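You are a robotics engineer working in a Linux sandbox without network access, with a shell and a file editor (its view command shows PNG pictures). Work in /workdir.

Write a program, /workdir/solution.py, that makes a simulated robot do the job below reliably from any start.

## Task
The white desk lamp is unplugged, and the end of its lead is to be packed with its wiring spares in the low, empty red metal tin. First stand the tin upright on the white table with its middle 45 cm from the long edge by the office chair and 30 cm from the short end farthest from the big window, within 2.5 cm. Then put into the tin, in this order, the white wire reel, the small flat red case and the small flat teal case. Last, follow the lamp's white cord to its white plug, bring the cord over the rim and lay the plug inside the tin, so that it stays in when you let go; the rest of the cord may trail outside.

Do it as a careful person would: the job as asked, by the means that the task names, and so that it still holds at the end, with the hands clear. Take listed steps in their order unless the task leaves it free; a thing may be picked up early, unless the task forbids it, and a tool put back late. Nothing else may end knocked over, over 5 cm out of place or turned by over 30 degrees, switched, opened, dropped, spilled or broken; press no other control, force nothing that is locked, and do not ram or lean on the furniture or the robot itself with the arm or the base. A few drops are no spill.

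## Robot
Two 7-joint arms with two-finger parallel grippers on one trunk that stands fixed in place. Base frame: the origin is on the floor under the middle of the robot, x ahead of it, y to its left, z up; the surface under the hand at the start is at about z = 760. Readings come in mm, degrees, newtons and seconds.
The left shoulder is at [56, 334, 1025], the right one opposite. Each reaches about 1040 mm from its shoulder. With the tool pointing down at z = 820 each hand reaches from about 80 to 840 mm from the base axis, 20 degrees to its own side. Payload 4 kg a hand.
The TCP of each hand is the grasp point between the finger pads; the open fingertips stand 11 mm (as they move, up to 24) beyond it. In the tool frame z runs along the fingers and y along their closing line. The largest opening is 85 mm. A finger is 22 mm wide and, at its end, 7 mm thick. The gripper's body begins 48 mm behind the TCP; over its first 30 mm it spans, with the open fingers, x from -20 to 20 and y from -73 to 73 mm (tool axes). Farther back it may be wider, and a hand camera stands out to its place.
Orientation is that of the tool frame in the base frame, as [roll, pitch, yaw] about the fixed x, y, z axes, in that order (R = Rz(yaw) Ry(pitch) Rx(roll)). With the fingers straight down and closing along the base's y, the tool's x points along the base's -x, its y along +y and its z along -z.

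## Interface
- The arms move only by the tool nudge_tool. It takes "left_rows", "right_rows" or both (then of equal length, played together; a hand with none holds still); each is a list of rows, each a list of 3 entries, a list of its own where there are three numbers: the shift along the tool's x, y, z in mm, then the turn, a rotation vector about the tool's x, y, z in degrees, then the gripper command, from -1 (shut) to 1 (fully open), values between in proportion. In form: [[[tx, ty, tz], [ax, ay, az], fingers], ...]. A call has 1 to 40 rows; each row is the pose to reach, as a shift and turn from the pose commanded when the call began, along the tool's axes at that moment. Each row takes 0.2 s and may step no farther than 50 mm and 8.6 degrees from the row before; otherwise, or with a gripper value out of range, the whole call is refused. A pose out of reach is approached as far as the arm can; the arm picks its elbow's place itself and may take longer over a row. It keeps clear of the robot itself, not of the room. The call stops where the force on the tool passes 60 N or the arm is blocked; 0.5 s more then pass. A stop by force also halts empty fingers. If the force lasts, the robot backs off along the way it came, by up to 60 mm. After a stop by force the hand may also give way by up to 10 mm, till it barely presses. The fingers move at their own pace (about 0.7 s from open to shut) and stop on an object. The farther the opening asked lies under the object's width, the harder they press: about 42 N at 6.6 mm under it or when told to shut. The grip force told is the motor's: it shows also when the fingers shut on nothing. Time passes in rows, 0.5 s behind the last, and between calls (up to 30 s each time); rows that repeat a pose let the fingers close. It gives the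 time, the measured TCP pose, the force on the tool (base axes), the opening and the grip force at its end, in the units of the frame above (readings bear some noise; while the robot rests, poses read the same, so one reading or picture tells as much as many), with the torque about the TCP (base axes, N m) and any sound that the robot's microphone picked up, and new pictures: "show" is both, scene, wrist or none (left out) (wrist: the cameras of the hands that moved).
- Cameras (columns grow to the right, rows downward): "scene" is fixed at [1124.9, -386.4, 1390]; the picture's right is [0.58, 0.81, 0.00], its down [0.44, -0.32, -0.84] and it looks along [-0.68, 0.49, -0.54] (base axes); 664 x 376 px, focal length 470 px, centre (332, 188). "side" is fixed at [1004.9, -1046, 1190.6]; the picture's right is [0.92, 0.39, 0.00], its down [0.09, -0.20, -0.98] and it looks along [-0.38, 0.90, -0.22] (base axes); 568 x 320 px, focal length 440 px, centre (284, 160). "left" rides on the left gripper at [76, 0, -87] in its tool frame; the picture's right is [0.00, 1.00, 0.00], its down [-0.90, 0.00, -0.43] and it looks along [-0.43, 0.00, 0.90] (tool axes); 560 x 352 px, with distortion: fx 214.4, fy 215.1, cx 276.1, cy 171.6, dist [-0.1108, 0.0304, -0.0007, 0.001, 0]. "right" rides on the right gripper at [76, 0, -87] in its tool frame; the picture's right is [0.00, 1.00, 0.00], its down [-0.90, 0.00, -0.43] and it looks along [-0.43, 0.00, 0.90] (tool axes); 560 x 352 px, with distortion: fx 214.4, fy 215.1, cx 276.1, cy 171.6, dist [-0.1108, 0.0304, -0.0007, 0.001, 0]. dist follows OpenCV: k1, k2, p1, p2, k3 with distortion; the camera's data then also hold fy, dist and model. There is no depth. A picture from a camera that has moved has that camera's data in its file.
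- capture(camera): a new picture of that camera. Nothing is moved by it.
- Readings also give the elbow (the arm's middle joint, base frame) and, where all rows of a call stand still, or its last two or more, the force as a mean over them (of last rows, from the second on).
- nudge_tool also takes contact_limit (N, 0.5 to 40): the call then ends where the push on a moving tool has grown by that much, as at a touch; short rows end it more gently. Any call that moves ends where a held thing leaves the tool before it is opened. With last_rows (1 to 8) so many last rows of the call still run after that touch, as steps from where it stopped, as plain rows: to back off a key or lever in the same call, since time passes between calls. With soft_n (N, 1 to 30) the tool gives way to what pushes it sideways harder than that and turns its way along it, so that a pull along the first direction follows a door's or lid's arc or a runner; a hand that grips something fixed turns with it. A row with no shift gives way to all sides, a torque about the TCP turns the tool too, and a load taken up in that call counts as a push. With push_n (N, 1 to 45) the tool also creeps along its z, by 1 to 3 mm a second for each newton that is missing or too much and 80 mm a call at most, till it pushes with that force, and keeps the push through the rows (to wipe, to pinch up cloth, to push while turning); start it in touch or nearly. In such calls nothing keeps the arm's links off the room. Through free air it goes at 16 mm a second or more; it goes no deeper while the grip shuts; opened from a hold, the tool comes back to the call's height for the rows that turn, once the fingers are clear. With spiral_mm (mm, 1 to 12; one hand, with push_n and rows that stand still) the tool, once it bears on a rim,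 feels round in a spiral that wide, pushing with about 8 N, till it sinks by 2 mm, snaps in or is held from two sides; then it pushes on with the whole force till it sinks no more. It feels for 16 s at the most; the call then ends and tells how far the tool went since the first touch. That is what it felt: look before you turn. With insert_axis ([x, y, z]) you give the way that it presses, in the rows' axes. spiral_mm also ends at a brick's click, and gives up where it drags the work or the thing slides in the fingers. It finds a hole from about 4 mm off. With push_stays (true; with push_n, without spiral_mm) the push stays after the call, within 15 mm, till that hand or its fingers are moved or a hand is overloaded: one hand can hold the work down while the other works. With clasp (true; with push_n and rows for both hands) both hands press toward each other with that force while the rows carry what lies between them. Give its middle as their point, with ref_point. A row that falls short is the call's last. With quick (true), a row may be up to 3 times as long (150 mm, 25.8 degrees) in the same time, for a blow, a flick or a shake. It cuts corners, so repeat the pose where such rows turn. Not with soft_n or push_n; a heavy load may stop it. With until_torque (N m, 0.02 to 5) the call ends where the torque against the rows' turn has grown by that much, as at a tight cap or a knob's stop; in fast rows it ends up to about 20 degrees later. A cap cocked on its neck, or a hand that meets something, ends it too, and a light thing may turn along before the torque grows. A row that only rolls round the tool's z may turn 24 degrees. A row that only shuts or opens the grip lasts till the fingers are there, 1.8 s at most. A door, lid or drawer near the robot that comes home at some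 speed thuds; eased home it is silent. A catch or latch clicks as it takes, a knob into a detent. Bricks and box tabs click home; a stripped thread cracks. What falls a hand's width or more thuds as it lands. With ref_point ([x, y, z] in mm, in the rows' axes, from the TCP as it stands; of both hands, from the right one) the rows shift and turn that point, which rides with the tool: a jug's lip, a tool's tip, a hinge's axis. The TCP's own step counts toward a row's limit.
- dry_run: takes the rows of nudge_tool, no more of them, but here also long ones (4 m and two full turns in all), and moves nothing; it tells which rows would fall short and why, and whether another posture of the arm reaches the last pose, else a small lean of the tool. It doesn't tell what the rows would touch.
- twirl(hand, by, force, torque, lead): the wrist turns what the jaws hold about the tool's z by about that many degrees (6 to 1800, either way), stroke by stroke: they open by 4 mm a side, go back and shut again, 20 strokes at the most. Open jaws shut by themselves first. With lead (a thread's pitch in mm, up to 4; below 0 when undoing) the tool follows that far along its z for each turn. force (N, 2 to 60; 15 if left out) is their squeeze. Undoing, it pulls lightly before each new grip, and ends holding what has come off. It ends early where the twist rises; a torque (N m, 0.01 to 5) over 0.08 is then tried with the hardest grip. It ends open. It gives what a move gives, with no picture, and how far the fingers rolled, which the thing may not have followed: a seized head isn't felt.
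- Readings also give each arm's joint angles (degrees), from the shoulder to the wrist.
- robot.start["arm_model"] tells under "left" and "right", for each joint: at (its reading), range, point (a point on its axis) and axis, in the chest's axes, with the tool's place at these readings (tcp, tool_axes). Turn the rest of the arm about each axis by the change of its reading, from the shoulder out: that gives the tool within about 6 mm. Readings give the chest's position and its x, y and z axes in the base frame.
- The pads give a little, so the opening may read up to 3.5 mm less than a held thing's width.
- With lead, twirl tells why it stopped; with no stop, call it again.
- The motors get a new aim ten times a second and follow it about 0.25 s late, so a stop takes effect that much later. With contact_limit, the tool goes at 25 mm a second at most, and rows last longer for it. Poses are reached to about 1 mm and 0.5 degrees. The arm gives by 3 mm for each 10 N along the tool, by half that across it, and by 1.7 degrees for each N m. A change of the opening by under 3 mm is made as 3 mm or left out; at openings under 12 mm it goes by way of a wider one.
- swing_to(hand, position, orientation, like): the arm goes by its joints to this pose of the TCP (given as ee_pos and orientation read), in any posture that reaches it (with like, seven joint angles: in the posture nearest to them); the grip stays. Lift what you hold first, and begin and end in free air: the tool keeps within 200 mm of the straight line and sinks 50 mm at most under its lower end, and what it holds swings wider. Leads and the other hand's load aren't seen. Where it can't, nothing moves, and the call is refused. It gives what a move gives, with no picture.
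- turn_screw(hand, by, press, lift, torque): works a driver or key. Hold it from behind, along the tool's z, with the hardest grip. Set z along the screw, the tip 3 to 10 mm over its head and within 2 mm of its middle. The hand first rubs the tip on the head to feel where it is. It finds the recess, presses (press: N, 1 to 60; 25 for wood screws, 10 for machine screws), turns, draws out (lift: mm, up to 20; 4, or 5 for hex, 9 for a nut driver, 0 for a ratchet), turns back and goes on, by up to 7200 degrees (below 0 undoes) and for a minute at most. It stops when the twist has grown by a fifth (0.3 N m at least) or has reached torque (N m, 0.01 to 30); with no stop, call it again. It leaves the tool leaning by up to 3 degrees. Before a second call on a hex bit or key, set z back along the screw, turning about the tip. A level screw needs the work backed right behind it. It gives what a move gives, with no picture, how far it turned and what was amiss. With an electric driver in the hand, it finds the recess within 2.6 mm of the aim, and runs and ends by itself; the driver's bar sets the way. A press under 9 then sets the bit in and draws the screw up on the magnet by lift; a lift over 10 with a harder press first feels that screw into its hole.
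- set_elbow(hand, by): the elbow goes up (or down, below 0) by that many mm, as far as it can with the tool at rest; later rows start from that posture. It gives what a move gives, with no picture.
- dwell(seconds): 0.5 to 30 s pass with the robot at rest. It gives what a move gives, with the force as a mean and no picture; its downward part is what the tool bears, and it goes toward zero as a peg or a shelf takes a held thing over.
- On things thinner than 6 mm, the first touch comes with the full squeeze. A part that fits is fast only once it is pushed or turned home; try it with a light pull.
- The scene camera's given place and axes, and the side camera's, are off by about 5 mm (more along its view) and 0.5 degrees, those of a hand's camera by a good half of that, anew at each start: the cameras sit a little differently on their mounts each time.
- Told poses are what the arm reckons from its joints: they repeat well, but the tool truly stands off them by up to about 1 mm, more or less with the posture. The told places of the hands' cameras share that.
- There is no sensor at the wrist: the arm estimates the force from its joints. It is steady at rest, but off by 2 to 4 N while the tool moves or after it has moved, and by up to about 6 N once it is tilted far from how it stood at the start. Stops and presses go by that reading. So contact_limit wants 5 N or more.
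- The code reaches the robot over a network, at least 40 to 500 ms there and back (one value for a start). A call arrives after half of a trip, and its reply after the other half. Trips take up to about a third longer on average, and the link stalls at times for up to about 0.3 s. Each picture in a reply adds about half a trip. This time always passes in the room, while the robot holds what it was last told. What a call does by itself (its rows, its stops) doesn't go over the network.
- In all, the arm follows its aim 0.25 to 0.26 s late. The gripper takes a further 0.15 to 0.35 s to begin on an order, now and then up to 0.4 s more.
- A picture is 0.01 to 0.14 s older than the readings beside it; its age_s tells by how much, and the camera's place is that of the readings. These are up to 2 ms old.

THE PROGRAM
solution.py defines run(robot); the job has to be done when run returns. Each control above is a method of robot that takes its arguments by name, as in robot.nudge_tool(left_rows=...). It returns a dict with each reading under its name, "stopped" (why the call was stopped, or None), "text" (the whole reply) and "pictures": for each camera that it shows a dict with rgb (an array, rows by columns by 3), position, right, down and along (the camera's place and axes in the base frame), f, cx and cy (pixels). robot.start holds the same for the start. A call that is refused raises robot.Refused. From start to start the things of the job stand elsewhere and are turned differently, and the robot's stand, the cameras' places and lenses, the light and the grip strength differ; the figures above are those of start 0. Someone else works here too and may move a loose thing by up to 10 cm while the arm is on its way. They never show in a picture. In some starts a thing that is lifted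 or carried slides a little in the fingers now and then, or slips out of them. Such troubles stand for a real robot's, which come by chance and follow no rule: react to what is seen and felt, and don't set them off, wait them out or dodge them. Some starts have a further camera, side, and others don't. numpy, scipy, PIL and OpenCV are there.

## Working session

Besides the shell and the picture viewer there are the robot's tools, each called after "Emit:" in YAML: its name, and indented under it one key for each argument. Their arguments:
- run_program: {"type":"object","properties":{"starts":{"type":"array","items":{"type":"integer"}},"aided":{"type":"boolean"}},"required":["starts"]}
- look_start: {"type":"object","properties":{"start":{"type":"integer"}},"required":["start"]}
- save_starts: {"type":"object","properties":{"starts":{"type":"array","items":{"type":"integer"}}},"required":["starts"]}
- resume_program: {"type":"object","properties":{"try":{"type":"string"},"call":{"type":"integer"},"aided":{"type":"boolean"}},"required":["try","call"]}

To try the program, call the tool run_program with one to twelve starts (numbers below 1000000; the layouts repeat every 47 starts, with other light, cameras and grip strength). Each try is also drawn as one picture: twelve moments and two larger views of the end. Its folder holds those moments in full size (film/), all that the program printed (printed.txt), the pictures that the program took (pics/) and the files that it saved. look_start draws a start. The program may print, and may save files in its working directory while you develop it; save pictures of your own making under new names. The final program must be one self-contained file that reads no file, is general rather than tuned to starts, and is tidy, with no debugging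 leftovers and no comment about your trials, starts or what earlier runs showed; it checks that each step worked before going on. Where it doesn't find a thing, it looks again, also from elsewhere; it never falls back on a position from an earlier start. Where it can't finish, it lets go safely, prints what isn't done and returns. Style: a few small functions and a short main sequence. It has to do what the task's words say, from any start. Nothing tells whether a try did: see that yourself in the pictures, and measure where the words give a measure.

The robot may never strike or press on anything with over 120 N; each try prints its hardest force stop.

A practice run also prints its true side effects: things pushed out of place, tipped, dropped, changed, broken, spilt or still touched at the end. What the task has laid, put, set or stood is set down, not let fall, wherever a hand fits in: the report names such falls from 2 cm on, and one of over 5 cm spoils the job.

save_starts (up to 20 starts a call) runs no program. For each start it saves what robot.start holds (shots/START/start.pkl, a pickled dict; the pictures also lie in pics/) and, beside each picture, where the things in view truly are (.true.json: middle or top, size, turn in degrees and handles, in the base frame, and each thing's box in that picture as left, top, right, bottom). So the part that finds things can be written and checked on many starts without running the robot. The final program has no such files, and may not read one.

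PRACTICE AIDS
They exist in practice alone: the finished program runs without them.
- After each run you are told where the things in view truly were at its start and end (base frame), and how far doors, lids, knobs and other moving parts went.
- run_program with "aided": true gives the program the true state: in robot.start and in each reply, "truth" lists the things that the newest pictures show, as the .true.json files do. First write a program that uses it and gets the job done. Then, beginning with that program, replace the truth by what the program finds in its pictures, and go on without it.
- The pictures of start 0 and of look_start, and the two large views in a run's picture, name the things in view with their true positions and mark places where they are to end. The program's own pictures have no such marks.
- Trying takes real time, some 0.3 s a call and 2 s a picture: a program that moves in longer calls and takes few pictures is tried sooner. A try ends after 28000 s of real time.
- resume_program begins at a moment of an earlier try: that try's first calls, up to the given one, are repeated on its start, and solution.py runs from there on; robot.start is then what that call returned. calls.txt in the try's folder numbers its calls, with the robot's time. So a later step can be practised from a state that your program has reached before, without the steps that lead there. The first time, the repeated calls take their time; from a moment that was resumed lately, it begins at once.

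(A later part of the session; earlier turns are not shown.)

```bash
cd /workdir; cat src/c_zplug.py src/d_arm.py src/e_room.py
```

```text
# ---------------------------------------------------------------- finding the plug

PLUG_HALF, PLUG_BEVEL = np.array([19.8, 17.7, 12.0]), 5.5
PLUG_BALLS = np.array([(*(corner * (PLUG_HALF - PLUG_BEVEL)), PLUG_BEVEL) for corner in np.array(list(product((-1, 1), repeat=3)))]
                      + [(0, 9.5, -29, 2), (0, -9.5, -29, 2), (30, 0, 2.5, 4), (45, 0, 2.5, 2)])


def cordless(view, place):
    """The brightness map with bright lines as thin as the cord wiped out."""
    size = 2 * int(4 / view.millimetres(place) + 0.5) + 1
    image = cv2.morphologyEx(view.grey, cv2.MORPH_OPEN, cv2.getStructuringElement(cv2.MORPH_ELLIPSE, (size, size)))
    return np.where(view.hidden, np.float32(np.nan), cv2.GaussianBlur(image, (0, 0), 0.6))


def box_outline(C, R, eye, half, bevel):
    """The six straight edges that bound rounded boxes as seen from the eye: middles, half lengths, normals, shares."""
    sight, axes = unit(C - eye)[:, None], R.transpose(0, 2, 1)
    normals = unit(np.cross(axes, sight))
    normals = np.concatenate([normals, -normals], 1)
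    middles = C[:, None] + (np.sign(np.round(normals @ R, 4)) * (half - bevel)) @ axes + bevel * normals
    reach = np.tile(axes * (half - bevel)[:, None], (1, 2, 1))
    lengths = np.linalg.norm(np.cross(reach, sight), axis=-1)
    return middles, reach, normals, lengths / lengths.sum(1, keepdims=True)


def edge_marks(view, image, middles, reach, normals, gap, count, darker):
    """How clearly straight edges show, a brighter inside counting for more than a darker one."""
    def mark(step):
        return np.log1p(np.minimum(np.abs(step), 0.25) / 0.03) * np.where(step > 0, 1, darker)

    centre = view.project(middles)
    along, across = view.project(middles + reach) - centre, view.project(middles + gap * normals) - centre
    pixels = centre[:, :, None] + along[:, :, None] * np.linspace(-0.9, 0.9, count)[:, None]
    steps = np.nan_to_num(sample(image, pixels - across[:, :, None]) - sample(image, pixels + across[:, :, None]))
    return (mark(steps).mean(2) + mark(steps.mean(2))) / 2


def plug_score(views, place):
    """A score for poses of the plug (x towards its cord, pins along -z): its outline and the cord's sleeve."""
    bodies = [cordless(view, place) for view in views]

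    def score(C, R, size):
        total = 0
        for view, body in zip(views, bodies):
            gap = 1.3 * view.millimetres(place) * max(1, size / 1.5)
            middles, reach, normals, shares = box_outline(C, R, view.eye, PLUG_HALF, PLUG_BEVEL)
            total = total + (edge_marks(view, body, middles, reach, normals, gap, 5, 0.5) * shares).sum(1)
            sight, sleeve = unit(C - view.eye), R[:, :, 0]
            normals = unit(np.cross(sleeve, sight))[:, None] * [[1], [-1]]
            marks = edge_marks(view, view.maps["grey"], (C + 28 * sleeve + 2.5 * R[:, :, 2])[:, None] + 4.4 * normals, 5 * sleeve[:, None], normals, gap, 3, -0.3)
            shown = np.clip(2.2 * (0.75 - (sleeve * sight).sum(1)), 0, 1)
            total = total + 0.22 * ((marks.mean(1) + marks.min(1)) / 2 - 0.4) * shown
        return total / len(views)
    return score


def plug_foot(C, R):
    """The height of the plug's lowest point over the table."""
    return (C[:, 2:] + R[:, 2] @ PLUG_BALLS[:, :3].T - PLUG_BALLS[:, 3]).min(1) - TABLE


def resting(C, R):
    """A bonus for poses in which the plug can lie: on the table, square to it, most likely on its pins."""
    foot, roll = plug_foot(C, R), np.abs(R[:, 2, 1])
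    askew = np.minimum(roll, np.sqrt(np.maximum(1 - roll ** 2, 0)))
    return -0.03 * np.maximum(-foot - 2, 0) - 0.015 * np.maximum(foot - 2, 0) - 0.4 * askew + 0.08 * (R[:, 2, 2] > 0.6)


def fit_plug(views, place, spread=8.0):
    """The pose of the plug lying near the place, and how well it suits the pictures."""
    looks, random = plug_score(views, place), np.random.default_rng(0)

    def score(C, R, size):
        return looks(C, R, size) + resting(C, R)

    angles = random.uniform(-1, 1, (6000, 3)) * [180, 50, 0]
    angles[4000:, 1] *= 3.6
    angles[5000:, 1:] = [0, 90] * random.choice([-1, 1], (1000, 1))
    R = Rotation.from_euler("ZYX", angles, degrees=True).as_matrix()
    C = place + spread * random.normal(size=(6000, 3))
    C[:, 2] -= plug_foot(C, R)
    best = np.argsort(-score(C, R, 4.5))[:200]
    C, R, _ = refine(score, C[best], R[best], 4, np.eye(3), np.eye(3), 10, 12)
    flips = Rotation.create_group("D4").as_matrix()
    C, R, scores = refine(score, np.repeat(C[:8], 8, 0), (R[:8, None] @ flips).reshape(-1, 3, 3), 2, np.eye(3), np.eye(3), 12, 24)
    return Pose(C[0], R[0]), scores[0]


def spot_plug(views, places, count):
    """The likeliest plugs round the given places on the table, as (pose, score), the best one first."""
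    C = np.repeat(places + 28 * UP, 4, axis=0)
    R = np.tile([turn("z", yaw) for yaw in (0, 22, 45, 67)], (len(places), 1, 1))
    found = []
    for view in views:
        middles, reach, normals, shares = box_outline(C, R, view.eye, PLUG_HALF, PLUG_BEVEL)
        marks = edge_marks(view, cordless(view, places.mean(0)), middles, reach, normals, 5.0, 3, 0.25)
        scores = (np.sqrt(marks) * shares).sum(1)
        for _ in range(count):
            place = C[scores.argmax()]
            scores = np.where(np.linalg.norm(C - place, axis=1) < 35, -1, scores)
            showing = [other for other in views if np.isfinite(sample(other.maps["grey"], other.project(place)))]
            if showing and all(apart(place, pose.p) > 20 for pose, _ in found):
                found.append(fit_plug(showing, place))
    return sorted(found, key=lambda plug: -plug[1])

# ---------------------------------------------------------------- the hand's shape and the room it needs

def fingertip(opening):
    """How far the fingertips stand beyond the TCP."""
    return np.sqrt(57.5 ** 2 - (opening / 2 - 5.7) ** 2) - 33.1


def hand_balls(opening):
    """Balls (x, y, z, radius in the tool frame) that fill the fingers, the gripper, its camera and the wrist."""
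    tip, half = fingertip(opening), opening / 2
    finger = [(half + out, tip - back, r) for out, back, r in
              [(3.5, 3.5, 3.5), (3.5, 12, 3.5), (4, 21, 4), (5, 30, 5), (9, 39, 6), (17, 45, 7), (25, 51, 7)]]
    finger += [((half + 85) / 2, (tip - 126) / 2, 8), (60, -78, 10)]
    balls = [(side * max(11 - r, 8 * (r > 5)), jaw * y, z, r) for y, z, r in finger for jaw in (-1, 1) for side in (-1, 1)]
    balls += [(0, 0, z, r) for z, r in [(-105, 40), (-140, 44), (-180, 47), (-225, 47), (-270, 47), (-310, 52)]]
    balls += [(0, 20, -70, 21), (0, -20, -70, 21), (82, 0, -100, 28), (-48, 0, -125, 28),
              (55, 20, -180, 35), (55, -20, -180, 35)]
    return np.array(balls, float)


Block = namedtuple("Block", "pose half rounding")


def distance_to(block, points):
    """Signed distance of points from an upright block with rounded corners."""
    q = np.abs((points - block.pose.p) @ block.pose.R) - block.half
    flat = q[..., :2] + block.rounding
    side = np.linalg.norm(np.maximum(flat, 0), axis=-1) + np.minimum(flat.max(-1), 0) - block.rounding
    return np.hypot(np.maximum(side, 0), np.maximum(q[..., 2], 0)) + np.minimum(np.maximum(side, q[..., 2]), 0)


def clearance(poses, balls, blocks):
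    """For each pose, the least gap between the balls and the blocks, and between the balls and the table."""
    points = np.array([pose.p + balls[:, :3] @ pose.R.T for pose in poses])
    gaps = np.min([(distance_to(block, points) - balls[:, 3]).min(1) for block in blocks], axis=0)
    return gaps, (points[..., 2] - balls[:, 3]).min(1) - TABLE


# ---------------------------------------------------------------- one arm

class Arm:
    def __init__(self, robot, side):
        self.robot, self.side, self.reading = robot, side, robot.start
        self.home = Pose(np.array([430.0, 260.0, 1080.0] if side == "left" else [340.0, -440.0, 1100.0]), attitude(0, 15))
        self.asked, self.load = 85.0, None
        self.offset, self.trust = np.zeros(3), 0.5

    @property
    def pose(self):
        return Pose(np.array(self.reading[self.side + "_ee_pos"]), turn("xyz", *self.reading[self.side + "_orientation"]))

    @property
    def opening(self):
        return self.reading[self.side + "_grip_width"]

    def bearing(self, point):
        return heading_of(point - SHOULDER[self.side])

    def twist(self, pose):
        return abs(wrap(heading_of(pose.R[:, 0]) - self.bearing(pose.p)))

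    def reaches(self, pose):
        wrist = backed(pose, 309.5).p
        return 275 < np.linalg.norm(wrist - SHOULDER[self.side]) < 718 and self.twist(pose) < 135

    def view(self, picture):
        """The picture as a view; with the jaws wide open it also serves to check the camera's mount."""
        if self.opening > 84:
            offset, trust = camera_offset(View(picture, self.pose, self.opening), self.opening)
            if trust > self.trust:
                self.offset, self.trust = offset, trust
        return View(picture, self.pose, self.opening, self.offset)

    def look(self):
        return self.view(self.robot.capture(camera=self.side)["pictures"][self.side])

    def play(self, poses, **options):
        start = inverse(self.pose)
        fingers = float(np.clip(self.asked / 42.5 - 1, -1, 1))
        steps = [compose(start, pose) for pose in poses]
        rows = [[s.p.tolist(), Rotation.from_matrix(s.R).as_rotvec(degrees=True).tolist(), fingers] for s in steps]
        self.reading = self.robot.nudge_tool(**{self.side + "_rows": rows}, show="none", **options)
        if self.load and (self.opening < self.load.least or "left the tool" in (self.reading["stopped"] or "")):
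            name, self.load = self.load.name, None
            raise Trouble(f"the {name} left the fingers")
        return self.reading["stopped"]

    def follow(self, goals, step, **options):
        poses = path(self.pose, goals, step, 7.0)
        for first in range(0, len(poses), 40):
            stopped = self.play(poses[first:first + 40], **options)
            if stopped:
                return stopped
        return None

    def move(self, *goals, step=36.0):
        """Go through the poses on straight lines."""
        stopped = self.follow(goals, step)
        if stopped:
            raise Trouble(f"the {self.side} arm was stopped: {stopped}")

    def feel(self, *goals, limit=7.0):
        """Go slowly and stop at a touch; gives the way that is left."""
        self.follow(goals, 5.0, contact_limit=limit)
        return float(np.linalg.norm(goals[-1].p - self.pose.p))

    def grip(self, opening):
        self.asked, self.load = opening, None
        self.play([self.pose] * 2)
        return self.opening

    def swing_home(self):
        """Take up the usual posture: elbow up, camera ahead."""
        turn_in = self.bearing(self.home.p) * (1 if self.side == "right" else -1)
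        self.reading = self.robot.swing_to(
            hand=self.side, position=self.home.p.tolist(), like=[turn_in, 10, 0, 90, 0, 60, 0],
            orientation=Rotation.from_matrix(self.home.R).as_euler("xyz", degrees=True).tolist())

# ---------------------------------------------------------------- the table and what stands on it

# In the table's frame x runs along the edge by the chair and y along the short end, from their common corner.
GOAL = np.array([300.0, 450.0, 0.0])
WORK_AREA = (800, 680)
LOOKOUTS = [(230, 230, 72, 450), (470, 170, 68, 420), (270, 500, 68, 380), (100, 100, 78, 330), (100, 400, 72, 330),
            (620, 120, 62, 300), (520, 380, 60, 330), (300, 60, 72, 300)]  # x, y, how steeply and from how far
CORD_LOOKOUTS = [(240, 760, 62, 330), (320, 430, 68, 360), (130, 470, 70, 330)]
CORD_ROOT, CORD_LENGTH = np.array([480.0, 760.0, 0.0]), 560.0
FURNISHING = {  # middle, half sizes, turn, rounding
    "lamp head": ((500, 570, 298), (192, 24, 14), 0, 0), "lamp arm": ((500, 650, 370), (25, 75, 70), 0, 0),
    "lamp post": ((515, 700, 215), (30, 18, 215), 0, 0), "lamp foot": ((530, 685, 10), (62, 67, 12), 0, 0),
    "speaker": ((106, 912, 54), (40, 40, 54), 10, 10), "spool": ((599, 100, 23), (18, 18, 23), 0, 18),
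    "pot": ((660, 880, 95), (165, 125, 97), 0, 30), "stapler": ((720, 700, 20), (100, 60, 20), 0, 0),
    "canvas": ((400, 925, 95), (95, 60, 97), 0, 0), "tall canvas": ((320, 960, 140), (80, 22, 140), 0, 0),
    "wall": ((400, 1100, 240), (900, 110, 600), 0, 0), "cart": ((-200, 800, -60), (180, 250, 200), 0, 0),
    "mat": ((900, 405, -20), (252, 146, 20), 0, 0),
}


def table_edges(view):
    """Points in the table's plane where a plain, pale surface ends, with the directions into that surface."""
    rgb = cv2.GaussianBlur(view.picture["rgb"], (0, 0), 1).astype(np.float32)
    low, high = rgb.min(2), rgb.max(2)
    slope = np.stack([cv2.Sobel(low, cv2.CV_32F, 1, 0), cv2.Sobel(low, cv2.CV_32F, 0, 1)], -1)
    free = ~ndimage.binary_dilation(view.hidden, iterations=12)
    plain = free & (high - low < 0.22 * high) & (low > 0.55 * np.percentile(low[free], 90)) & (np.linalg.norm(slope, axis=-1) < 32)
    rows, columns = np.nonzero(free & (cv2.Canny(np.int16(slope[..., 0]), np.int16(slope[..., 1]), 40, 80, L2gradient=True) > 0))
    pixels, inward = np.c_[columns, rows], unit(slope[rows, columns])
    points, further, inside = (view.on_plane(pixels + step, TABLE) for step in (0, inward[:, ::-1] * [-1, 1], inward))
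    normals = unit(np.cross(further - points, UP))
    normals *= np.sign(((inside - points) * normals).sum(1, keepdims=True))
    good = np.all([sample(np.float32(plain), pixels + step * inward) > 0.5 for step in (6, 10, 14)], axis=0)
    good &= ((points - view.eye) @ view.axes[2] > 0) & (np.linalg.norm(points - view.eye, axis=1) < 1000)
    return np.c_[points, normals][good]


def find_table(views):
    """The table's frame, from the two edges that meet at the corner before the robot."""
    edges = np.concatenate([table_edges(view) for view in views])

    def strongest_line(inward):
        offsets = edges[edges[:, 3:] @ inward > 0.95, :3] @ inward
        votes = ndimage.gaussian_filter1d(np.histogram(offsets, 800, (-200, 600))[0].astype(float), 3)
        return votes.max(), votes.argmax() - 199.5

    frames = [turn("z", yaw) for yaw in np.arange(-75, -15, 0.2)]
    lines = np.array([[strongest_line(R[:, axis]) for axis in (0, 1)] for R in frames])
    best = lines[:, :, 0].prod(1).argmax()
    if lines[best, :, 0].min() < 2:
        raise Trouble("the table's corner is not to be seen")
    return Pose(frames[best] @ [*lines[best, :, 1], TABLE], frames[best])
```

```bash
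cd /workdir; cat src/f_bench.py src/g_handle.py
```

```text
# ---------------------------------------------------------------- what is known, and getting about

Load = namedtuple("Load", "name pose least")


def block_of(name, pose):
    kind = KINDS[name]
    middle = [*pose.p[:2], pose.p[2] if name == "plug" else pose.p[2] + kind.half[2]]
    return Block(upright(middle, heading_of(pose.R[:, 0])), np.array(kind.half), kind.rounding)


class Bench:
    """The arms, the table, where the things on it were last seen and which ones are in the tin."""

    def __init__(self, robot):
        self.left, self.right = Arm(robot, "left"), Arm(robot, "right")
        self.views = [arm.view(robot.start["pictures"][arm.side]) for arm in (self.left, self.right)]
        self.table = find_table(self.views)
        self.things, self.packed = {}, []

    def spot(self, x, y, z=0.0):
        return self.table.p + self.table.R @ [x, y, z]

    @property
    def goal(self):
        return self.spot(*GOAL)

    def blocks(self, but=()):
        fixed = [Block(compose(self.table, upright(middle, yaw)), np.array(half), rounding)
                 for middle, half, yaw, rounding in FURNISHING.values()]
        return fixed + [block_of(name, pose) for name, pose in self.things.items() if name not in but]

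    def room(self, arm, poses, opening, but=()):
        """The gap round the hand at each pose; far below zero where the arm can't take the pose."""
        gaps = np.full(len(poses), -100.0)
        able = [index for index, pose in enumerate(poses) if arm.reaches(pose)]
        if able:
            sideways, below = clearance([poses[index] for index in able], hand_balls(opening), self.blocks(but))
            gaps[able] = np.where(below > 0, sideways, -100)
        return gaps

    def travel(self, arm, goal):
        """Go to the pose by the shortest way that leaves room: straight, over the things or drawn back."""
        def turning_points(pose):
            back = unit((SHOULDER[arm.side] - pose.p) * [1, 1, 0])
            return [shifted(pose, max(TABLE + height - pose.p[2], 0) * UP + far * back)
                    for height, far in [(0, 0), (90, 0), (140, 0), (90, 120), (180, 120), (200, 240)]]

        def cost(way):
            poses = path(start, way, 30, 10)
            gaps, below = clearance(poses, balls, blocks)
            beyond = sum(not arm.reaches(pose) for pose in poses)
            return len(poses) + 8 * beyond + (np.maximum(30 - np.minimum(gaps, below + 10), 0) ** 2).sum() / 30

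        start, balls, blocks = arm.pose, hand_balls(max(arm.asked, arm.opening)), self.blocks()
        if arm.load:
            body = block_of(arm.load.name, upright((0, 0, 0), 0))
            corners = body.pose.p + (body.half - body.half[2]) * list(product((-1, 1), (-1, 1), [0]))
            balls = np.r_[balls, np.c_[arm.load.pose.p + corners @ arm.load.pose.R.T, [body.half[2]] * 4]]
        ways = []
        for first, last in product(turning_points(start), turning_points(goal)):
            middle = (first.p + last.p) / 2
            ways += [[first, last, goal], [first, Pose(middle, attitude(arm.bearing(middle), 25)), last, goal]]
        way = min(ways, key=cost)
        arm.move(*[pose for pose in way[:-1] if np.linalg.norm(pose.p - start.p) * np.linalg.norm(pose.p - goal.p) > 1], goal)

    def look_at(self, arm, point, down=70.0, far=400.0, aside=0.0):
        """A view of the point from about that steeply above, that far off and that much from the side."""
        def pose_for(swing, dip, further):
            heading, slope = arm.bearing(point) + aside + swing, down + dip
            R = attitude(heading, 115.5 - slope)
            return Pose(point - (far + further) * turn("ZY", heading, slope)[:, 0] - R @ CAMERA, R)

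        changes = np.array(list(product((0, -10, 10, -20, 20, -35, 35), (0, -8, 8, -16, -24, -32), (0, 30, 60, 100))))
        poses = [pose_for(*change) for change in changes]
        costs = np.abs(changes) @ [1, 1.2, 0.25] + 10 * np.maximum(25 - self.room(arm, poses, 85), 0)
        arm.asked = arm.asked if arm.load else 85
        self.travel(arm, poses[costs.argmin()])
        return arm.look()

    def image_for(self, view, name):
        tone = KINDS[name].tone
        if name == "tin" or "tin" not in self.things:
            return view.maps[tone]
        return view.without(tone, self.things["tin"].p + np.r_[circle(55, 60, 16), circle(46, 0, 16)][:, :3])

    def notice(self, view, name):
        """Look for the thing all over the table in the view, and note its pose if it is there."""
        kind, image = KINDS[name], self.image_for(view, name)
        places = spots(view, image, kind.spot, 2 * kind.half[2], self.table, WORK_AREA, 8 if name == "reel" else 3)
        pose, score = fit(view, image, name, places) if len(places) else (None, 0)
        if score > kind.sure:
            self.things[name] = pose
        return score > kind.sure

    def confirm(self, view, name, within):
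        """Check that the thing still lies as it was last seen, and note its pose more exactly."""
        before = self.things[name]
        pose, score = fit(view, self.image_for(view, name), name, before.p[None], 4.0)
        if score > 0.8 * KINDS[name].sure and apart(pose.p, before.p) < within and pose.R[:, 0] @ before.R[:, 0] > 0.94:
            self.things[name] = pose
            return
        del self.things[name]
        self.notice(view, name)
        raise Trouble(f"the {name} isn't as it was last seen")

    def search(self, names):
        """Look over the table from one place after another till all the things are found; gives the views."""
        views = []
        for x, y, down, far in LOOKOUTS:
            missing = [name for name in names if name not in self.things]
            if not missing:
                break
            views.append(self.look_at(self.left, self.spot(x, y), down, far))
            for name in missing:
                self.notice(views[-1], name)
        return views

    def where(self, name):
        if name not in self.things:
            find_plug(self) if name == "plug" else self.search([name])
        if name not in self.things:
            raise Trouble(f"the {name} is not to be seen")
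        return self.things[name]


# ---------------------------------------------------------------- choosing a grip, taking and setting down

# Both poses are the tool's in the thing's frame: as the jaws come round it, and once they have squared it.
Grip = namedtuple("Grip", "entry hold opening width cost")
Plan = namedtuple("Plan", "arm grip target")


def fingers_at(tip, R, width):
    return backed(Pose(np.array(tip, float), R), fingertip(width))


def tin_grips(opening):
    """The tin is taken by its wall, on the right or the left."""
    for heading, tilt, side in product(range(0, 360, 15), (15, 22, 30, 38), (-1, 1)):
        hold = compose(upright((0, 0, 0), heading), fingers_at((0, 45 * side, 36), attitude(0, tilt, -9 * side), 2))
        yield Grip(hold, hold, opening, 6, 0)


def spare_grips(name, tilts, either_way=False):
    """The reel is taken from any side, a case by its ends or, if either way will do, also by its sides."""
    headings = range(0, 360, 15) if name == "reel" else range(0, 360, 90 if either_way else 180)
    for heading, tilt, play in product(headings, tilts, (22, 12)):
        width = 38 if "case" in name and heading % 180 else KINDS[name].width
        tip = (-3, 0, 8) if name == "reel" else (-7, 0, 2.5 + 11 * np.sin(np.radians(tilt)))
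        hold = compose(upright((0, 0, 0), heading), fingers_at(tip, attitude(0, tilt), width))
        yield Grip(hold, hold, width + play, width, 12 - play / 2)


def ease(bench, arm, poses, opening, but, way=50):
    """How well the hand can come to the poses: by the room round it, an upright tool and an untwisted wrist."""
    gaps = np.minimum(bench.room(arm, poses, opening, but), bench.room(arm, [backed(pose, way) for pose in poses], opening, but))
    strain = [arm.twist(pose) / 30 + np.degrees(np.arccos(-pose.R[2, 2] * 0.999)) / 8 for pose in poses]
    return np.where(gaps > 0, np.minimum(gaps, 15) - strain, -np.inf)


def plan_move(bench, name, grips, targets, arms, into=()):
    """The best arm, grip and target (from pairs of a pose and its cost), or None if none will do."""
    thing, grips, picks = bench.where(name), list(grips), []
    for arm, opening in product(arms, {grip.opening for grip in grips}):
        alike = [grip for grip in grips if grip.opening == opening]
        marks = ease(bench, arm, [compose(thing, grip.entry) for grip in alike], opening, [name])
        picks += [(mark - grip.cost - 6 * (arm is bench.right), arm, grip) for mark, grip in zip(marks, alike) if mark > -np.inf]
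    best, plan = -np.inf, None
    for mark, arm, grip in sorted(picks, key=lambda pick: -pick[0])[:60] if targets else []:
        poses = [compose(target, grip.hold) for target, _ in targets]
        marks = mark + ease(bench, arm, poses, grip.opening, [name, *into]) - [cost for _, cost in targets]
        if marks.max() > best:
            best, plan = marks.max(), Plan(arm, grip, targets[marks.argmax()][0])
    return plan


def take(bench, name, plan):
    """Grip the thing and lift it, looking at it again before and after the fingers come round it."""
    arm, grip = plan.arm, plan.grip
    check = confirm_plug if name == "plug" else Bench.confirm
    arm.asked = 85
    bench.travel(arm, backed(compose(bench.things[name], grip.entry), 65))
    check(bench, arm.look(), name, 20)
    entry = compose(bench.things[name], grip.entry)
    arm.grip(grip.opening)
    arm.move(backed(entry, 42))
    if arm.feel(entry) > 5:
        raise Trouble(f"the fingers met something at the {name}")
    check(bench, arm.look(), name, 7)
    width = arm.grip(0)
    if not (abs(width - grip.width) < 4.5 if grip.width else width > 20):
        arm.grip(grip.opening)
        raise Trouble(f"the grip on the {name} is {width:.0f} mm wide")
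    del bench.things[name]
    arm.load = Load(name, inverse(grip.hold), width / 2 if name == "tin" else width / 3)
    arm.move(shifted(arm.pose, 30 * UP), step=10)


def let_go(arm, play):
    arm.grip(arm.opening + play)
    arm.move(backed(arm.pose, 55), step=10)


def set_down(bench, arm, target):
    """Lower the held thing till the table bears it, and let go."""
    name, pose = arm.load.name, compose(target, inverse(arm.load.pose))
    bench.travel(arm, shifted(pose, 25 * UP))
    arm.feel(shifted(pose, -5 * UP))
    let_go(arm, 18)
    bench.things[name] = target


def free_spots(bench, name):
    """Poses on the near part of the table, clear of the other things and the goal, that suit the left hand."""
    others = [pose.p for other, pose in bench.things.items() if other != name] + [bench.goal]
    places = [bench.spot(x, y) for x, y in product(range(90, 400, 60), range(90, 340, 60))]
    gaps = [min(apart(place, other) for other in others) for place in places]
    return [(upright(place, bench.left.bearing(place) + flip), max(170 - gap, 0) / 10 + apart(place, bench.spot(200, 200)) / 50)
            for place, gap in zip(places, gaps) if gap > 115 for flip in (0, 180)]


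def fetch_near(bench, name):
    """Bring a spare, with either hand, to where the left hand can take it well."""
    grips = spare_grips(name, (5, 15, 25, 35, 45), either_way=True)
    plan = plan_move(bench, name, grips, free_spots(bench, name), [bench.left, bench.right])
    if plan is None:
        raise Trouble(f"no hand can get at the {name}")
    if plan.arm is bench.right:
        bench.travel(bench.left, bench.left.home)
    take(bench, name, plan)
    set_down(bench, plan.arm, plan.target)
    if plan.arm is bench.right:
        bench.travel(bench.right, bench.right.home)
```

```bash
cd /workdir; cat src/h_plug.py src/i_job.py; cat dev/build.sh dev/rec.py dev/wrap_.py dev/n.sh dev/k.sh dev/show.py dev/res1.py
```

```text
# ---------------------------------------------------------------- handling the plug

def bare_table(bench, view):
    """The view with all blanked that is known not to be the table, the cord or the plug."""
    rows, columns = view.hidden.shape
    pixels = np.stack(np.meshgrid(np.arange(1.5, columns, 4), np.arange(1.5, rows, 4)), -1)
    floor = view.on_plane(pixels, TABLE)
    known = (((floor - bench.table.p) @ bench.table.R)[..., :2].min(-1) < 10) | ((floor - view.eye) @ view.axes[2] < 0)
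    for block, height in product(bench.blocks(["plug"]), (0, 20, 40, 60, 80, 100, 140, 180)):
        if height < min(block.pose.p[2] + block.half[2] + 10, view.eye[2]) - TABLE:
            known |= distance_to(block, floor + (view.eye - floor) * height / (view.eye[2] - TABLE)) < 8
    view = copy(view)
    view.hide(cv2.resize(np.uint8(known), (columns, rows), interpolation=cv2.INTER_NEAREST) > 0)
    return view


def likely_plugs(bench, views, centre, radius):
    """The likeliest plugs that lie on the table within the radius of the centre, clear of the other things."""
    places = bench.table.p + np.array(list(product(range(10, 760, 6), range(150, 960, 6), [0]))) @ bench.table.R.T
    places = places[np.linalg.norm((places - centre)[:, :2], axis=1) < radius]
    places = places[np.min([distance_to(block, places + 20 * UP) for block in bench.blocks(["plug"])], axis=0) > 12]
    return spot_plug([bare_table(bench, view) for view in views], places, 4) if len(places) else []


def inspect_plug(bench, place):
    """Look closely round the place from three sides, and note the plug's pose if it is there."""
    bench.things["plug"] = upright(place, 0)
    views = [bench.look_at(bench.left, place, 78, 220)]
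    for pose, _ in likely_plugs(bench, views, place, 130)[:1]:
        bench.things["plug"] = pose
        views += [bench.look_at(bench.left, pose.p, down, 190, aside) for aside, down in [(30, 50), (0, 42)]]
        bench.things["plug"], score = fit_plug(views, pose.p)
        if score > KINDS["plug"].sure:
            return True
    del bench.things["plug"]
    return False


def cord_views(bench, aside=0):
    return [bench.look_at(bench.left, bench.spot(x, y), down, far, aside) for x, y, down, far in CORD_LOOKOUTS]


def find_plug(bench):
    """Look over all that the cord can reach, and take the likeliest plug that also holds up from close by."""
    for aside in (0, -25):
        for pose, _ in likely_plugs(bench, cord_views(bench, aside), bench.spot(*CORD_ROOT), CORD_LENGTH)[:2]:
            if inspect_plug(bench, pose.p):
                return


def fresh_plug(bench):
    """The plug's pose, as seen just now."""
    if "plug" in bench.things:
        inspect_plug(bench, bench.things["plug"].p)
    return bench.where("plug")


def confirm_plug(bench, view, name, within):
    before = bench.things[name]
    C, R, scores = refine(plug_score([view], before.p), np.tile(before.p, (4, 1)), np.tile(before.R, (4, 1, 1)), 2.0, np.eye(3)[:2], UP[None])
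    note("confirm_plug", scores[0], C[0] - before.p)
    if scores[0] < 0.7 * KINDS[name].sure or apart(C[0], before.p) > within + 3:
        raise Trouble("the plug isn't as it was last seen")


def cord_strain(bench, plug, target):
    """By how many degrees the plug at the target is turned against its springy cord, which swings about the lamp."""
    root = bench.spot(*CORD_ROOT)
    swing = heading_of(target.p - root) - heading_of(plug.p - root)
    return abs(wrap(heading_of(target.R[:, 0]) - heading_of(plug.R[:, 0]) - swing))


def fine_plug_grips():
    """Grips on the plug's two sides; the jaws may come a little askew, as they square it when they shut."""
    for heading, rise, lean, swivel in product((0, 180), range(-30, 81, 10), (0, -10, 10, -20, 20), (0, -12, 12, -24, 24)):
        R = turn("y", rise) @ attitude(heading, 0)
        tip = -3 * R[:, 2]
        askew = np.hypot(lean, swivel)
        yield Grip(fingers_at(tip, R @ turn("XZ", lean, swivel), 36), fingers_at(tip, R, 36), 60 + 10 * (askew > 15), 36, askew / 4)


def rough_plug_grips(bench):
    """Any level grip on the plug that will serve to move it."""
    plug = bench.things["plug"]
    for swing, tilt, depth, play in product(range(-90, 91, 8), range(5, 72, 6), (4, -3), (10, 20)):
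        R = plug.R.T @ attitude(bench.left.bearing(plug.p) + swing, tilt)
        across = np.abs(R[:, 1])
        opening = 4 * round((2 * across @ (PLUG_HALF - PLUG_BEVEL) + 2 * PLUG_BEVEL + play) / 4)
        askew = np.degrees(np.arccos(min(across.max(), 1)))
        hold = fingers_at((depth - 5 * across[0]) * R[:, 2], R, 36)
        yield Grip(hold, hold, opening, None, askew / 5 + 3 * across[0] + (4 - depth) / 2 + (20 - play) / 2)


def plug_spots(bench, plug):
    """Poses in which the plug lies handy, with its cord at ease and off the goal."""
    root = bench.spot(*CORD_ROOT)
    others = [pose.p for name, pose in bench.things.items() if name != "plug"] + [bench.goal]
    lead, targets = np.clip(apart(plug.p, root) + 15, 310, 430), []
    for angle, swing in product(range(185, 222, 4), range(-180, 180, 12)):
        place = root + bench.table.R @ turn("z", angle)[:, 0] * lead
        gap = min(apart(place, other) for other in others)
        target = Pose(np.r_[place[:2], plug.p[2]], turn("z", swing) @ plug.R)
        if gap > 110:
            targets.append((target, max(190 - gap, 0) / 5 + apart(place, SHOULDER["left"]) / 15 + cord_strain(bench, plug, target) / 8))
    return targets


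def fetch_plug(bench):
    """Bring the plug into the open, beside the goal."""
    plan = plan_move(bench, "plug", rough_plug_grips(bench), plug_spots(bench, bench.things["plug"]), [bench.left])
    if plan is None:
        raise Trouble("the hand can't get at the plug")
    take(bench, "plug", plan)
    set_down(bench, plan.arm, plan.target)


# ---------------------------------------------------------------- the steps of the job

# For each spare: the height on which it comes to lie, and how far it can lie towards the tin's far wall.
TRIES = 4
STACK = {"reel": (4, 14), "red case": (24, 14.5), "teal case": (38, 17)}


def tin_frame(bench):
    """The tin's place, with x towards the wall by which the spares are stacked."""
    return upright(bench.where("tin").p, bench.left.bearing(bench.goal) - 8)


def survey(bench):
    """Take up the working posture, find the things and measure the table anew from all the views."""
    bench.right.swing_home()
    bench.left.swing_home()
    views = bench.search(["tin", *SPARES])
    along_cord = cord_views(bench)
    bench.table = find_table(bench.views + views + along_cord)
    for pose, score in likely_plugs(bench, along_cord, bench.spot(*CORD_ROOT), CORD_LENGTH)[:1]:
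        note("survey plug", (pose.p - bench.table.p) @ bench.table.R, score * 100)
        if score > KINDS["plug"].sure:
            bench.things["plug"] = pose


def goal_is_bare(bench, view):
    """Whether neither the plug nor its cord shows where the tin is to stand."""
    rings = np.concatenate([circle(radius, 2, 90) for radius in range(2, 72, 2)])[:, :3] + bench.goal
    if "tin" in bench.things:
        hull = view.hull(bench.things["tin"].p + np.r_[circle(60, 60, 16), circle(52, 0, 16)][:, :3])
        rings = rings[[cv2.pointPolygonTest(hull, pixel, False) < 0 for pixel in view.project(rings).tolist()]]
    ridges = sample(cv2.GaussianBlur(view.grey - cordless(view, bench.goal), (0, 0), 0.8), view.project(rings))
    note("bare", np.sort(np.nan_to_num(ridges))[-10:-9] * 100, np.nanmedian(ridges) * 100)
    return (ridges > 0.045).sum() < 10


def stand_tin(bench):
    """Clear the goal, stand the tin on it and check where it stands."""
    for name in SPARES:
        if name in bench.things and apart(bench.things[name].p, bench.goal) < 95:
            fetch_near(bench, name)
    for _ in range(2 * ("plug" not in bench.packed)):
        if apart(bench.where("plug").p, bench.goal) > 150 and goal_is_bare(bench, bench.look_at(bench.left, bench.goal, 70, 280)):
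            break
        fresh_plug(bench)
        fetch_plug(bench)
    targets = [(upright(bench.goal, yaw), abs(yaw) * bool(bench.packed)) for yaw in range(-180, 180, 15)]
    plan = plan_move(bench, "tin", tin_grips(22 if bench.packed else 34), targets, [bench.left])
    if plan is None:
        raise Trouble("the hand can't get at the tin")
    take(bench, "tin", plan)
    set_down(bench, plan.arm, upright(plan.target.p, heading_of(plan.target.R[:, 0])))
    bench.things["tin"] = upright(bench.goal, 0)
    check_tin(bench)


def check_tin(bench):
    view = bench.look_at(bench.left, bench.where("tin").p + 40 * UP, 80, 220)
    bench.confirm(view, "tin", 20)
    return view


def shows_in_tin(bench, view, name):
    """Whether the spare's colour shows on top of the stack."""
    floor, offset = STACK[name]
    top = compose(tin_frame(bench), upright((offset, 0, floor + 2 * KINDS[name].half[2]), 0)).p
    values = sample(view.maps[KINDS[name].tone], view.project(top + np.r_[circle(11, 0, 16), circle(16, 0, 16)][:, :3]))
    note("shows", name, np.isfinite(values).mean() * 100, (values > 0.15).mean() * 100)
    return (values > 0.15).mean() > 0.35


def pack(bench, name):
    """Lay a spare on the stack by the tin's far wall, which leaves a gap for the plug on the near side."""
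    arm, (floor, offset) = bench.left, STACK[name]

    def in_tin(x, height):
        return compose(tin_frame(bench), upright((x, 0, height), 0))

    def direct_plan():
        tilt = next((tilt for tilt in range(11, 35) if arm.reaches(
            compose(in_tin(offset, 85), fingers_at((-7, 0, 6), attitude(0, tilt), 50)))), 35)
        yaws = range(0, 360, 15) if name == "reel" else (0, 180)
        targets = [(compose(in_tin(offset, floor), upright((0, 0, 0), yaw)), 0) for yaw in yaws]
        return plan_move(bench, name, spare_grips(name, [tilt]), targets, [arm], ["tin"])

    plan = direct_plan()
    if plan is None:
        fetch_near(bench, name)
        plan = direct_plan()
    if plan is None:
        raise Trouble(f"the left hand can't get at the {name}")
    take(bench, name, plan)
    hold = Pose(*compose(upright((0, 0, 0), -heading_of(plan.grip.hold.R[:, 0])), plan.grip.hold))
    bench.travel(arm, compose(in_tin(10, 80), hold))
    bench.confirm(arm.look(), "tin", 12)
    arm.move(compose(in_tin(10, 70), hold))
    short = arm.feel(*[compose(in_tin(x, height), hold) for x, height in [(11, 58), (offset, floor + 8), (offset, floor - 2)]])
    note("short", short)
    if short > 20:
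        arm.move(compose(in_tin(10, 85), hold), step=10)
        raise Trouble(f"the {name} doesn't go down into the tin")
    if short > 1.5:
        arm.move(shifted(arm.pose, 1.5 * UP))
    let_go(arm, 6)
    if not shows_in_tin(bench, check_tin(bench), name):
        raise Trouble(f"the {name} doesn't show in the tin")
    bench.packed.append(name)


def plug_berths(bench, plug):
    """Poses of the plug in the gap beside the stack, nose down and square to the gap, each with its cost."""
    pitch, berths = np.degrees(np.arcsin(plug.R[2, 0])), []
    for yaw, x, y, leans, dips in [(90, -22, -3, (8, 12, 16, 20), (10, 20, 30, 40, 50)), (-90, -22, 3, (8, 12, 16, 20), (10, 20, 30, 40, 50)),
                                   (0, -25, 0, [0], (5, 15, 25)), (180, -24, 0, [0], (25, 35, 45))]:
        for lean, dip in product(leans, dips):
            target = compose(tin_frame(bench), Pose(np.array([x, y, 60.0]), turn("YZY", -lean, yaw, -dip)))
            berths.append((target, cord_strain(bench, plug, target) / 8 + max(lean - 8, 0) / 3 + abs(dip - max(pitch, 25)) / 6))
    return berths


def lay_plug(bench):
    """Bring the plug over the rim and lower it into the gap beside the stack."""
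    def direct_plan():
        return plan_move(bench, "plug", fine_plug_grips(), plug_berths(bench, fresh_plug(bench)), [arm], ["tin"])

    def over_berth(height):
        return compose(shifted(plan.target, bench.things["tin"].p - tin + (height - 60) * UP), plan.grip.hold)

    arm, tin = bench.left, bench.where("tin").p
    plan = direct_plan()
    if plan is None or cord_strain(bench, bench.things["plug"], plan.target) > 80:
        fetch_plug(bench)
        plan = direct_plan()
    if plan is None:
        raise Trouble("there is no good grip on the plug")
    _R = tin_frame(bench).R.T @ plan.target.R
    note("berth yaw", heading_of(_R[:, 0]), "dip", np.degrees(np.arcsin(_R[2, 0])), "lean", np.degrees(np.arcsin(_R[2, 1])), "strain", cord_strain(bench, bench.things["plug"], plan.target))
    take(bench, "plug", plan)
    bench.travel(arm, over_berth(108))
    bench.confirm(arm.look(), "tin", 12)
    arm.move(over_berth(100))
    short = arm.feel(over_berth(46))
    note("short", short); arm.look()
    if short > 1.5:
        arm.move(shifted(arm.pose, 1.5 * UP))
    let_go(arm, 12)
    check_tin(bench)
    for aside, down in [(30, 55), (-30, 55)]:
        bench.look_at(arm, plan.target.p, down, 190, aside)
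    bench.packed.append("plug")


def recover(bench):
    """After a mishap: set down what a hand still holds, and draw the hands back."""
    for arm in (bench.left, bench.right):
        if arm.load:
            name = arm.load.name
            held = compose(arm.pose, arm.load.pose)
            targets = plug_spots(bench, Pose(np.r_[held.p[:2], TABLE + 25], held.R)) if name == "plug" else free_spots(bench, name)
            marks = ease(bench, arm, [compose(target, inverse(arm.load.pose)) for target, _ in targets], 60, [])
            set_down(bench, arm, targets[(marks - [cost for _, cost in targets]).argmax()][0])
        elif arm.pose.p[2] < TABLE + 70 and arm.pose.R[2, 2] < -0.3:
            arm.move(backed(arm.pose, 55), step=15)
    if apart(bench.right.pose.p, bench.right.home.p) > 20:
        bench.travel(bench.right, bench.right.home)


def next_step(bench):
    """The first part of the job that is still to do: its words and its function."""
    if "tin" not in bench.things or apart(bench.things["tin"].p, bench.goal) > 14:
        return "standing the tin at its place", stand_tin
    for name in SPARES:
        if name not in bench.packed:
            return f"putting the {name} into the tin", lambda bench: pack(bench, name)
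    if "plug" not in bench.packed:
        return "laying the plug into the tin", lay_plug
    return None


def run(robot):
    bench = Bench(robot)
    survey(bench)
    work(robot, bench)


def work(robot, bench):
    tries = Counter()
    while (step := next_step(bench)) and tries[step[0]] < TRIES:
        tries[step[0]] += 1
        try:
            recover(bench)
            step[1](bench)
        except Trouble as trouble:
            print(f"Trouble in {step[0]}: {trouble}.")
            note("TROUBLE", trouble)
    bench.travel(bench.left, bench.left.home)
    step = next_step(bench)
    print(f"Not done: {step[0]}, and what follows it." if step else "The tin stands at its place, packed.")
#!/bin/bash
cd /workdir
cat src/[a-z]_*.py dev/rec.py dev/wrap_.py "$@" > solution.py && python -c "import ast;ast.parse(open('solution.py').read())" && wc -l solution.py


# DEV ONLY
import pickle, time
LOG = []
TRUTH = {}
NAMES = {"scrap tin": "tin", "wire reel": "reel", "clip case": "red case", "washer case": "teal case", "desk lamp plug": "plug"}
_notes = open("notes.txt", "w")
def note(*a):
    s = " ".join(str(np.round(x, 1)) if isinstance(x, (np.ndarray, float, np.floating)) else str(x) for x in a)
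    _notes.write(s + "\n"); _notes.flush()
class Recorder:
    def __init__(s, robot):
        s.r = robot; s.start = robot.start; s.Refused = robot.Refused; s.n = 0; s.tag = "start"; s.keep(robot.start, "start", {})
    def keep(s, o, name, kw):
        import inspect
        who = ">".join(f.function for f in inspect.stack(0)[2:9][::-1] if f.function not in ("play", "call", "<module>", "run", "main", "<lambda>"))
        for t in o.get("truth") or []:
            TRUTH[NAMES.get(t["name"], t["name"])] = t
        if o.get("pictures"):
            LOG.append((s.n, who, o)); note(s.n, "pic", list(o["pictures"]), who)
        elif "left_ee_pos" in o:
            side = "right" if "right_rows" in kw or kw.get("hand") == "right" else "left"
            note(s.n, who, side[0], "t", o["time_s"], o[side + "_ee_pos"], o[side + "_orientation"], "F", o[side + "_ft_force"], "w", o[side + "_grip_width"], o[side + "_grasp_force"], [round(j) for j in o[side + "_joint angles"]], o["stopped"] or "", [l for l in o["text"].split("\n") if "sound" in l or "heard" in l] or "")
    def __getattr__(s, name):
        def call(*a, **kw):
            o = getattr(s.r, name)(*a, **kw); s.n += 1; s.keep(o, name, kw); return o
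        return call
    def save(s):
        pickle.dump(LOG, open("log.pkl", "wb"))

_run = run
def rel(bench, n):
    t = TRUTH.get(n)
    if not t or "tin" not in TRUTH: return ""
    R = turn("z", bench.left.bearing(bench.goal) - 8)
    return f"{n} {np.round((np.array(t['centre']) - np.r_[TRUTH['tin']['centre'][:2], 760]) @ R).astype(int).tolist()} t{t['tilt']}"
def _logged(f):
    def g(*a, **k):
        note(">>", f.__name__, *[x for x in a if isinstance(x, str)])
        try: r = f(*a, **k)
        finally:
            b = a[0]
            if f.__name__ in ("check_tin",) and TRUTH: note("   in tin:", *[rel(b, n) for n in (*SPARES, "plug")], "tin-goal", np.array(TRUTH["tin"]["centre"][:2]) - b.goal[:2], "tilt", TRUTH["tin"]["tilt"])
        if f.__name__ == "plan_move": note("   plan", r and (r.arm.side, r.grip.opening, round(float(r.grip.cost), 1), ((r.target.p - b.table.p) @ b.table.R).round().tolist()))
        return r
    return g
for _n in ("stand_tin", "pack", "lay_plug", "fetch_plug", "fetch_near", "find_plug", "check_tin", "plan_move"):
    globals()[_n] = _logged(globals()[_n])
_fit_plug = fit_plug
def fit_plug(views, place, *a):
    r = _fit_plug(views, place, *a)
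    if sys._getframe(1).f_code.co_name == "inspect_plug":
        b = sys._getframe(1).f_locals["bench"]; t = TRUTH.get("plug")
        note("   plug", (r[0].p - b.table.p) @ b.table.R, "boot", heading_of(r[0].R[:, 0]) + 45, "pitch", np.degrees(np.arcsin(r[0].R[2, 0])), "roll", np.degrees(np.arcsin(r[0].R[2, 1])), "up", r[0].R[2, 2], "score", r[1] * 100, *(["err", r[0].p - 9.5 * r[0].R[:, 2] - t["centre"], wrap(heading_of(r[0].R[:, 1]) - t["yaw"]), "tilt", t["tilt"]] if t else []))
    return r
import sys
_fit = fit
def fit(view, image, name, places, *a):
    pose, score = _fit(view, image, name, places, *a)
    t = TRUTH.get(name)
    note("   fit", name, len(places), round(score * 100), pose.p[:2], *(["err", pose.p[:2] - t["centre"][:2], wrap(heading_of(pose.R[:, 0]) - t["yaw"] - 90) * ("case" in name)] if t else []))
    return pose, score
def run(robot):
    robot = Recorder(robot)
    try: RESUME(robot) if RESUME else _run(robot)
    finally: robot.save()
RESUME = None
#!/bin/bash
# compact notes: n.sh run from to
sed -e 's/_run_module_as_main>_run_code>//; s/_run>//; s/g>//g; s/>follow//; s/; the commanded pose.*//; s/the force on the tool changed by as much as was asked/touch/' /workdir/runs/$1/notes.txt | grep -v ' pic ' | sed -n "${2:-1},${3:-999}p" | cut -c1-215
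#!/bin/bash
for r in "$@"; do for d in /workdir/runs/$r; do echo "=== $(basename $d)"; /workdir/dev/n.sh $(basename $d) | grep -E '^(>> (fetch|lay|find)|   plug|TROUBLE|berth|survey plug|   in tin.*plug .-?[0-9]{1,2}, -?[0-9]{1,2},)' | cut -c1-190; done; done
import sys,pickle,glob
from common import *
ims=[]
for a in sys.argv[2:]:
    run,ns=a.split(':'); L={n:(w,o) for n,w,o in pickle.load(open(glob.glob(f'/workdir/runs/{run}')[0]+'/log.pkl','rb'))}
    for n in ns.split(','):
        n=list(L)[int(n)] if int(n)<0 else int(n)
        for k,p in L[n][1]['pictures'].items():
            ims.append(lab(p['rgb'],f'{run[-7:]} {n} {k}'))
sheet(ims,int(sys.argv[1]),'/workdir/tmp/a.png')
def RESUME(robot):
    b = Bench.__new__(Bench); b.left, b.right = Arm(robot, "left"), Arm(robot, "right")
    b.left.look(); t = np.array([*TRUTH["tin"]["centre"][:2], 760.])
    cs = [np.array([220, 35, 760]) + turn("z", -45) @ [u, v, 0] for u, v in [(0,0),(50,-50),(50,0),(100,0),(100,-50),(50,50)]]
    b.table = upright(min(cs, key=lambda c: apart(c + turn("z", -45) @ GOAL, t)), -45)
    b.things = {"tin": upright(t, 0)}; b.packed = list(SPARES)
    global tin_frame
    tin_frame = lambda bench: upright(bench.where("tin").p, bench.left.bearing(bench.goal))
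    work(robot, b)
```

Emit:
run_program:
  starts: [0,2,3,19]
  aided: true

```text
start 0: the program ran to its end; ended at 213 s after 129 calls; force stops 0; side effects: none; picture: runs/007_start0/film.png
truly, at the start (base frame, mm): scrap tin middle [631.0, 145.0, 790.0], turned 52.0 degrees; art table top top [1082.0, -403.0, 760.0], turned -45.0 degrees; wire reel middle [684.0, 42.0, 770.0], turned -140.0 degrees; clip case middle [596.0, -146.0, 767.0], turned -53.0 degrees; washer case middle [544.0, -192.0, 767.0], turned 102.0 degrees; desk lamp plug middle [845.0, 105.0, 780.0], turned 176.0 degrees; thread spool middle [714.0, -318.0, 782.0], turned -45.0 degrees
truly, at the end (base frame, mm): scrap tin middle [753.0, 148.0, 790.0], turned 46.0 degrees; wire reel middle [765.0, 141.0, 774.0], turned -168.0 degrees; clip case middle [765.0, 142.0, 791.0], turned -114.0 degrees; washer case middle [767.0, 142.0, 805.0], turned 67.0 degrees; desk lamp plug middle [787.0, 359.0, 781.0], turned 135.0 degrees
truly, parts that move: desk lamp head turns from 0 (shut) to 70 (open) degrees: -0 at the start, -0 to -0 on the way, -0 at the end; desk lamp switch slides from 0 (shut) to 16 (open) mm: 0 at the start, 0 to 0 on the way, 0 at the end; stapler arm turns from 0 (shut) to 9 (open) degrees: -0 at the start, -0 to -0 on the way, -0 at the end
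Trouble in putting the teal case into the tin: the teal case left the fingers.
Trouble in laying the plug into the tin: the left arm was stopped: stopped in row 5 (left hand): the arm was blocked (forearm on something outside); the commanded pose is now the measured one.
Trouble in laying the plug into the tin: the left arm was stopped: stopped in row 3 (left hand): the arm was blocked (forearm on something outside); the commanded pose is now the measured one.
Trouble in laying the plug into the tin: the left arm was stopped: stopped in row 3 (left hand): the arm was blocked (forearm on something outside); the commanded pose is now the measured one.
Trouble in laying the plug into the tin: the left arm was stopped: stopped in row 3 (left hand): the arm was blocked (forearm on something outside); the commanded pose is now the measured one.
Not done: laying the plug into the tin, and what follows it.

start 2: the program ran to its end; ended at 137 s after 81 calls; force stops 0; side effects: none; picture: runs/007_start2/film.png
truly, at the start (base frame, mm): scrap tin middle [583.0, 146.0, 790.0], turned 31.0 degrees; art table top top [1082.0, -474.0, 760.0], turned -45.0 degrees; wire reel middle [469.0, 66.0, 770.0], turned -166.0 degrees; clip case middle [375.0, -50.0, 767.0], turned -121.0 degrees; washer case middle [674.0, -226.0, 767.0], turned -140.0 degrees; desk lamp plug middle [970.0, 456.0, 781.0], turned 50.0 degrees
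truly, at the end (base frame, mm): scrap tin middle [876.0, 398.0, 790.0], turned 131.0 degrees; wire reel middle [867.0, 388.0, 774.0], turned -46.0 degrees; clip case middle [375.0, -50.0, 767.0], turned -121.0 degrees; washer case middle [674.0, -226.0, 767.0], turned -140.0 degrees; desk lamp plug middle [995.0, 474.0, 781.0], turned 34.0 degrees
truly, parts that move: desk lamp head turns from 0 (shut) to 70 (open) degrees: -0 at the start, -0 to -0 on the way, -0 at the end; desk lamp switch slides from 0 (shut) to 16 (open) mm: 0 at the start, 0 to 0 on the way, 0 at the end
Trouble in putting the reel into the tin: the tin isn't as it was last seen.
Trouble in standing the tin at its place: the plug isn't as it was last seen.
Trouble in standing the tin at its place: the fingers met something at the plug.
Trouble in standing the tin at its place: the fingers met something at the plug.
Not done: standing the tin at its place, and what follows it.

start 3: the program ran to its end; ended at 274 s after 137 calls; force stops 0; side effects: none; picture: runs/007_start3/film.png
truly, at the start (base frame, mm): scrap tin middle [440.0, 113.0, 790.0], turned -40.0 degrees; art table top top [1117.0, -438.0, 760.0], turned -45.0 degrees; wire reel middle [443.0, -111.0, 770.0], turned -12.0 degrees; clip case middle [375.0, -18.0, 767.0], turned 165.0 degrees; washer case middle [580.0, -28.0, 767.0], turned 122.0 degrees; desk lamp plug middle [1018.0, 499.0, 778.0], turned -80.0 degrees
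truly, at the end (base frame, mm): scrap tin middle [773.0, 106.0, 790.0], turned -6.0 degrees; wire reel middle [785.0, 105.0, 774.0], turned 24.0 degrees; clip case middle [786.0, 101.0, 791.0], turned -109.0 degrees; washer case middle [788.0, 102.0, 805.0], turned 74.0 degrees; desk lamp plug middle [750.0, 112.0, 818.0], turned -113.0 degrees
truly, parts that move: desk lamp head turns from 0 (shut) to 70 (open) degrees: -0 at the start, -0 to -0 on the way, -0 at the end; desk lamp switch slides from 0 (shut) to 16 (open) mm: 0 at the start, 0 to 0 on the way, -0 at the end
The tin stands at its place, packed.

start 19: the program ran to its end; ended at 285 s after 179 calls; force stops 0; side effects: none; picture: runs/007_start19/film.png
truly, at the start (base frame, mm): scrap tin middle [543.0, 238.0, 790.0], turned -49.0 degrees; wire reel middle [496.0, -66.0, 770.0], turned 28.0 degrees; clip case middle [726.0, -4.0, 767.0], turned -5.0 degrees; washer case middle [874.0, -212.0, 767.0], turned -5.0 degrees; desk lamp plug middle [737.0, 81.0, 781.0], turned 123.0 degrees
truly, at the end (base frame, mm): scrap tin middle [812.0, 144.0, 790.0], turned -49.0 degrees; art table top top [1153.0, -403.0, 760.0], turned -45.0 degrees; wire reel middle [824.0, 137.0, 774.0], turned 43.0 degrees; clip case middle [824.0, 138.0, 791.0], turned -113.0 degrees; washer case middle [827.0, 138.0, 805.0], turned 68.0 degrees; desk lamp plug middle [793.0, 149.0, 812.0], turned 63.0 degrees
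truly, parts that move: desk lamp head turns from 0 (shut) to 70 (open) degrees: -0 at the start, -0 to -0 on the way, -0 at the end; desk lamp switch slides from 0 (shut) to 16 (open) mm: 0 at the start, 0 to 0 on the way, 0 at the end
Trouble in standing the tin at its place: the plug left the fingers.
Trouble in putting the red case into the tin: the red case isn't as it was last seen.
The tin stands at its place, packed.
```

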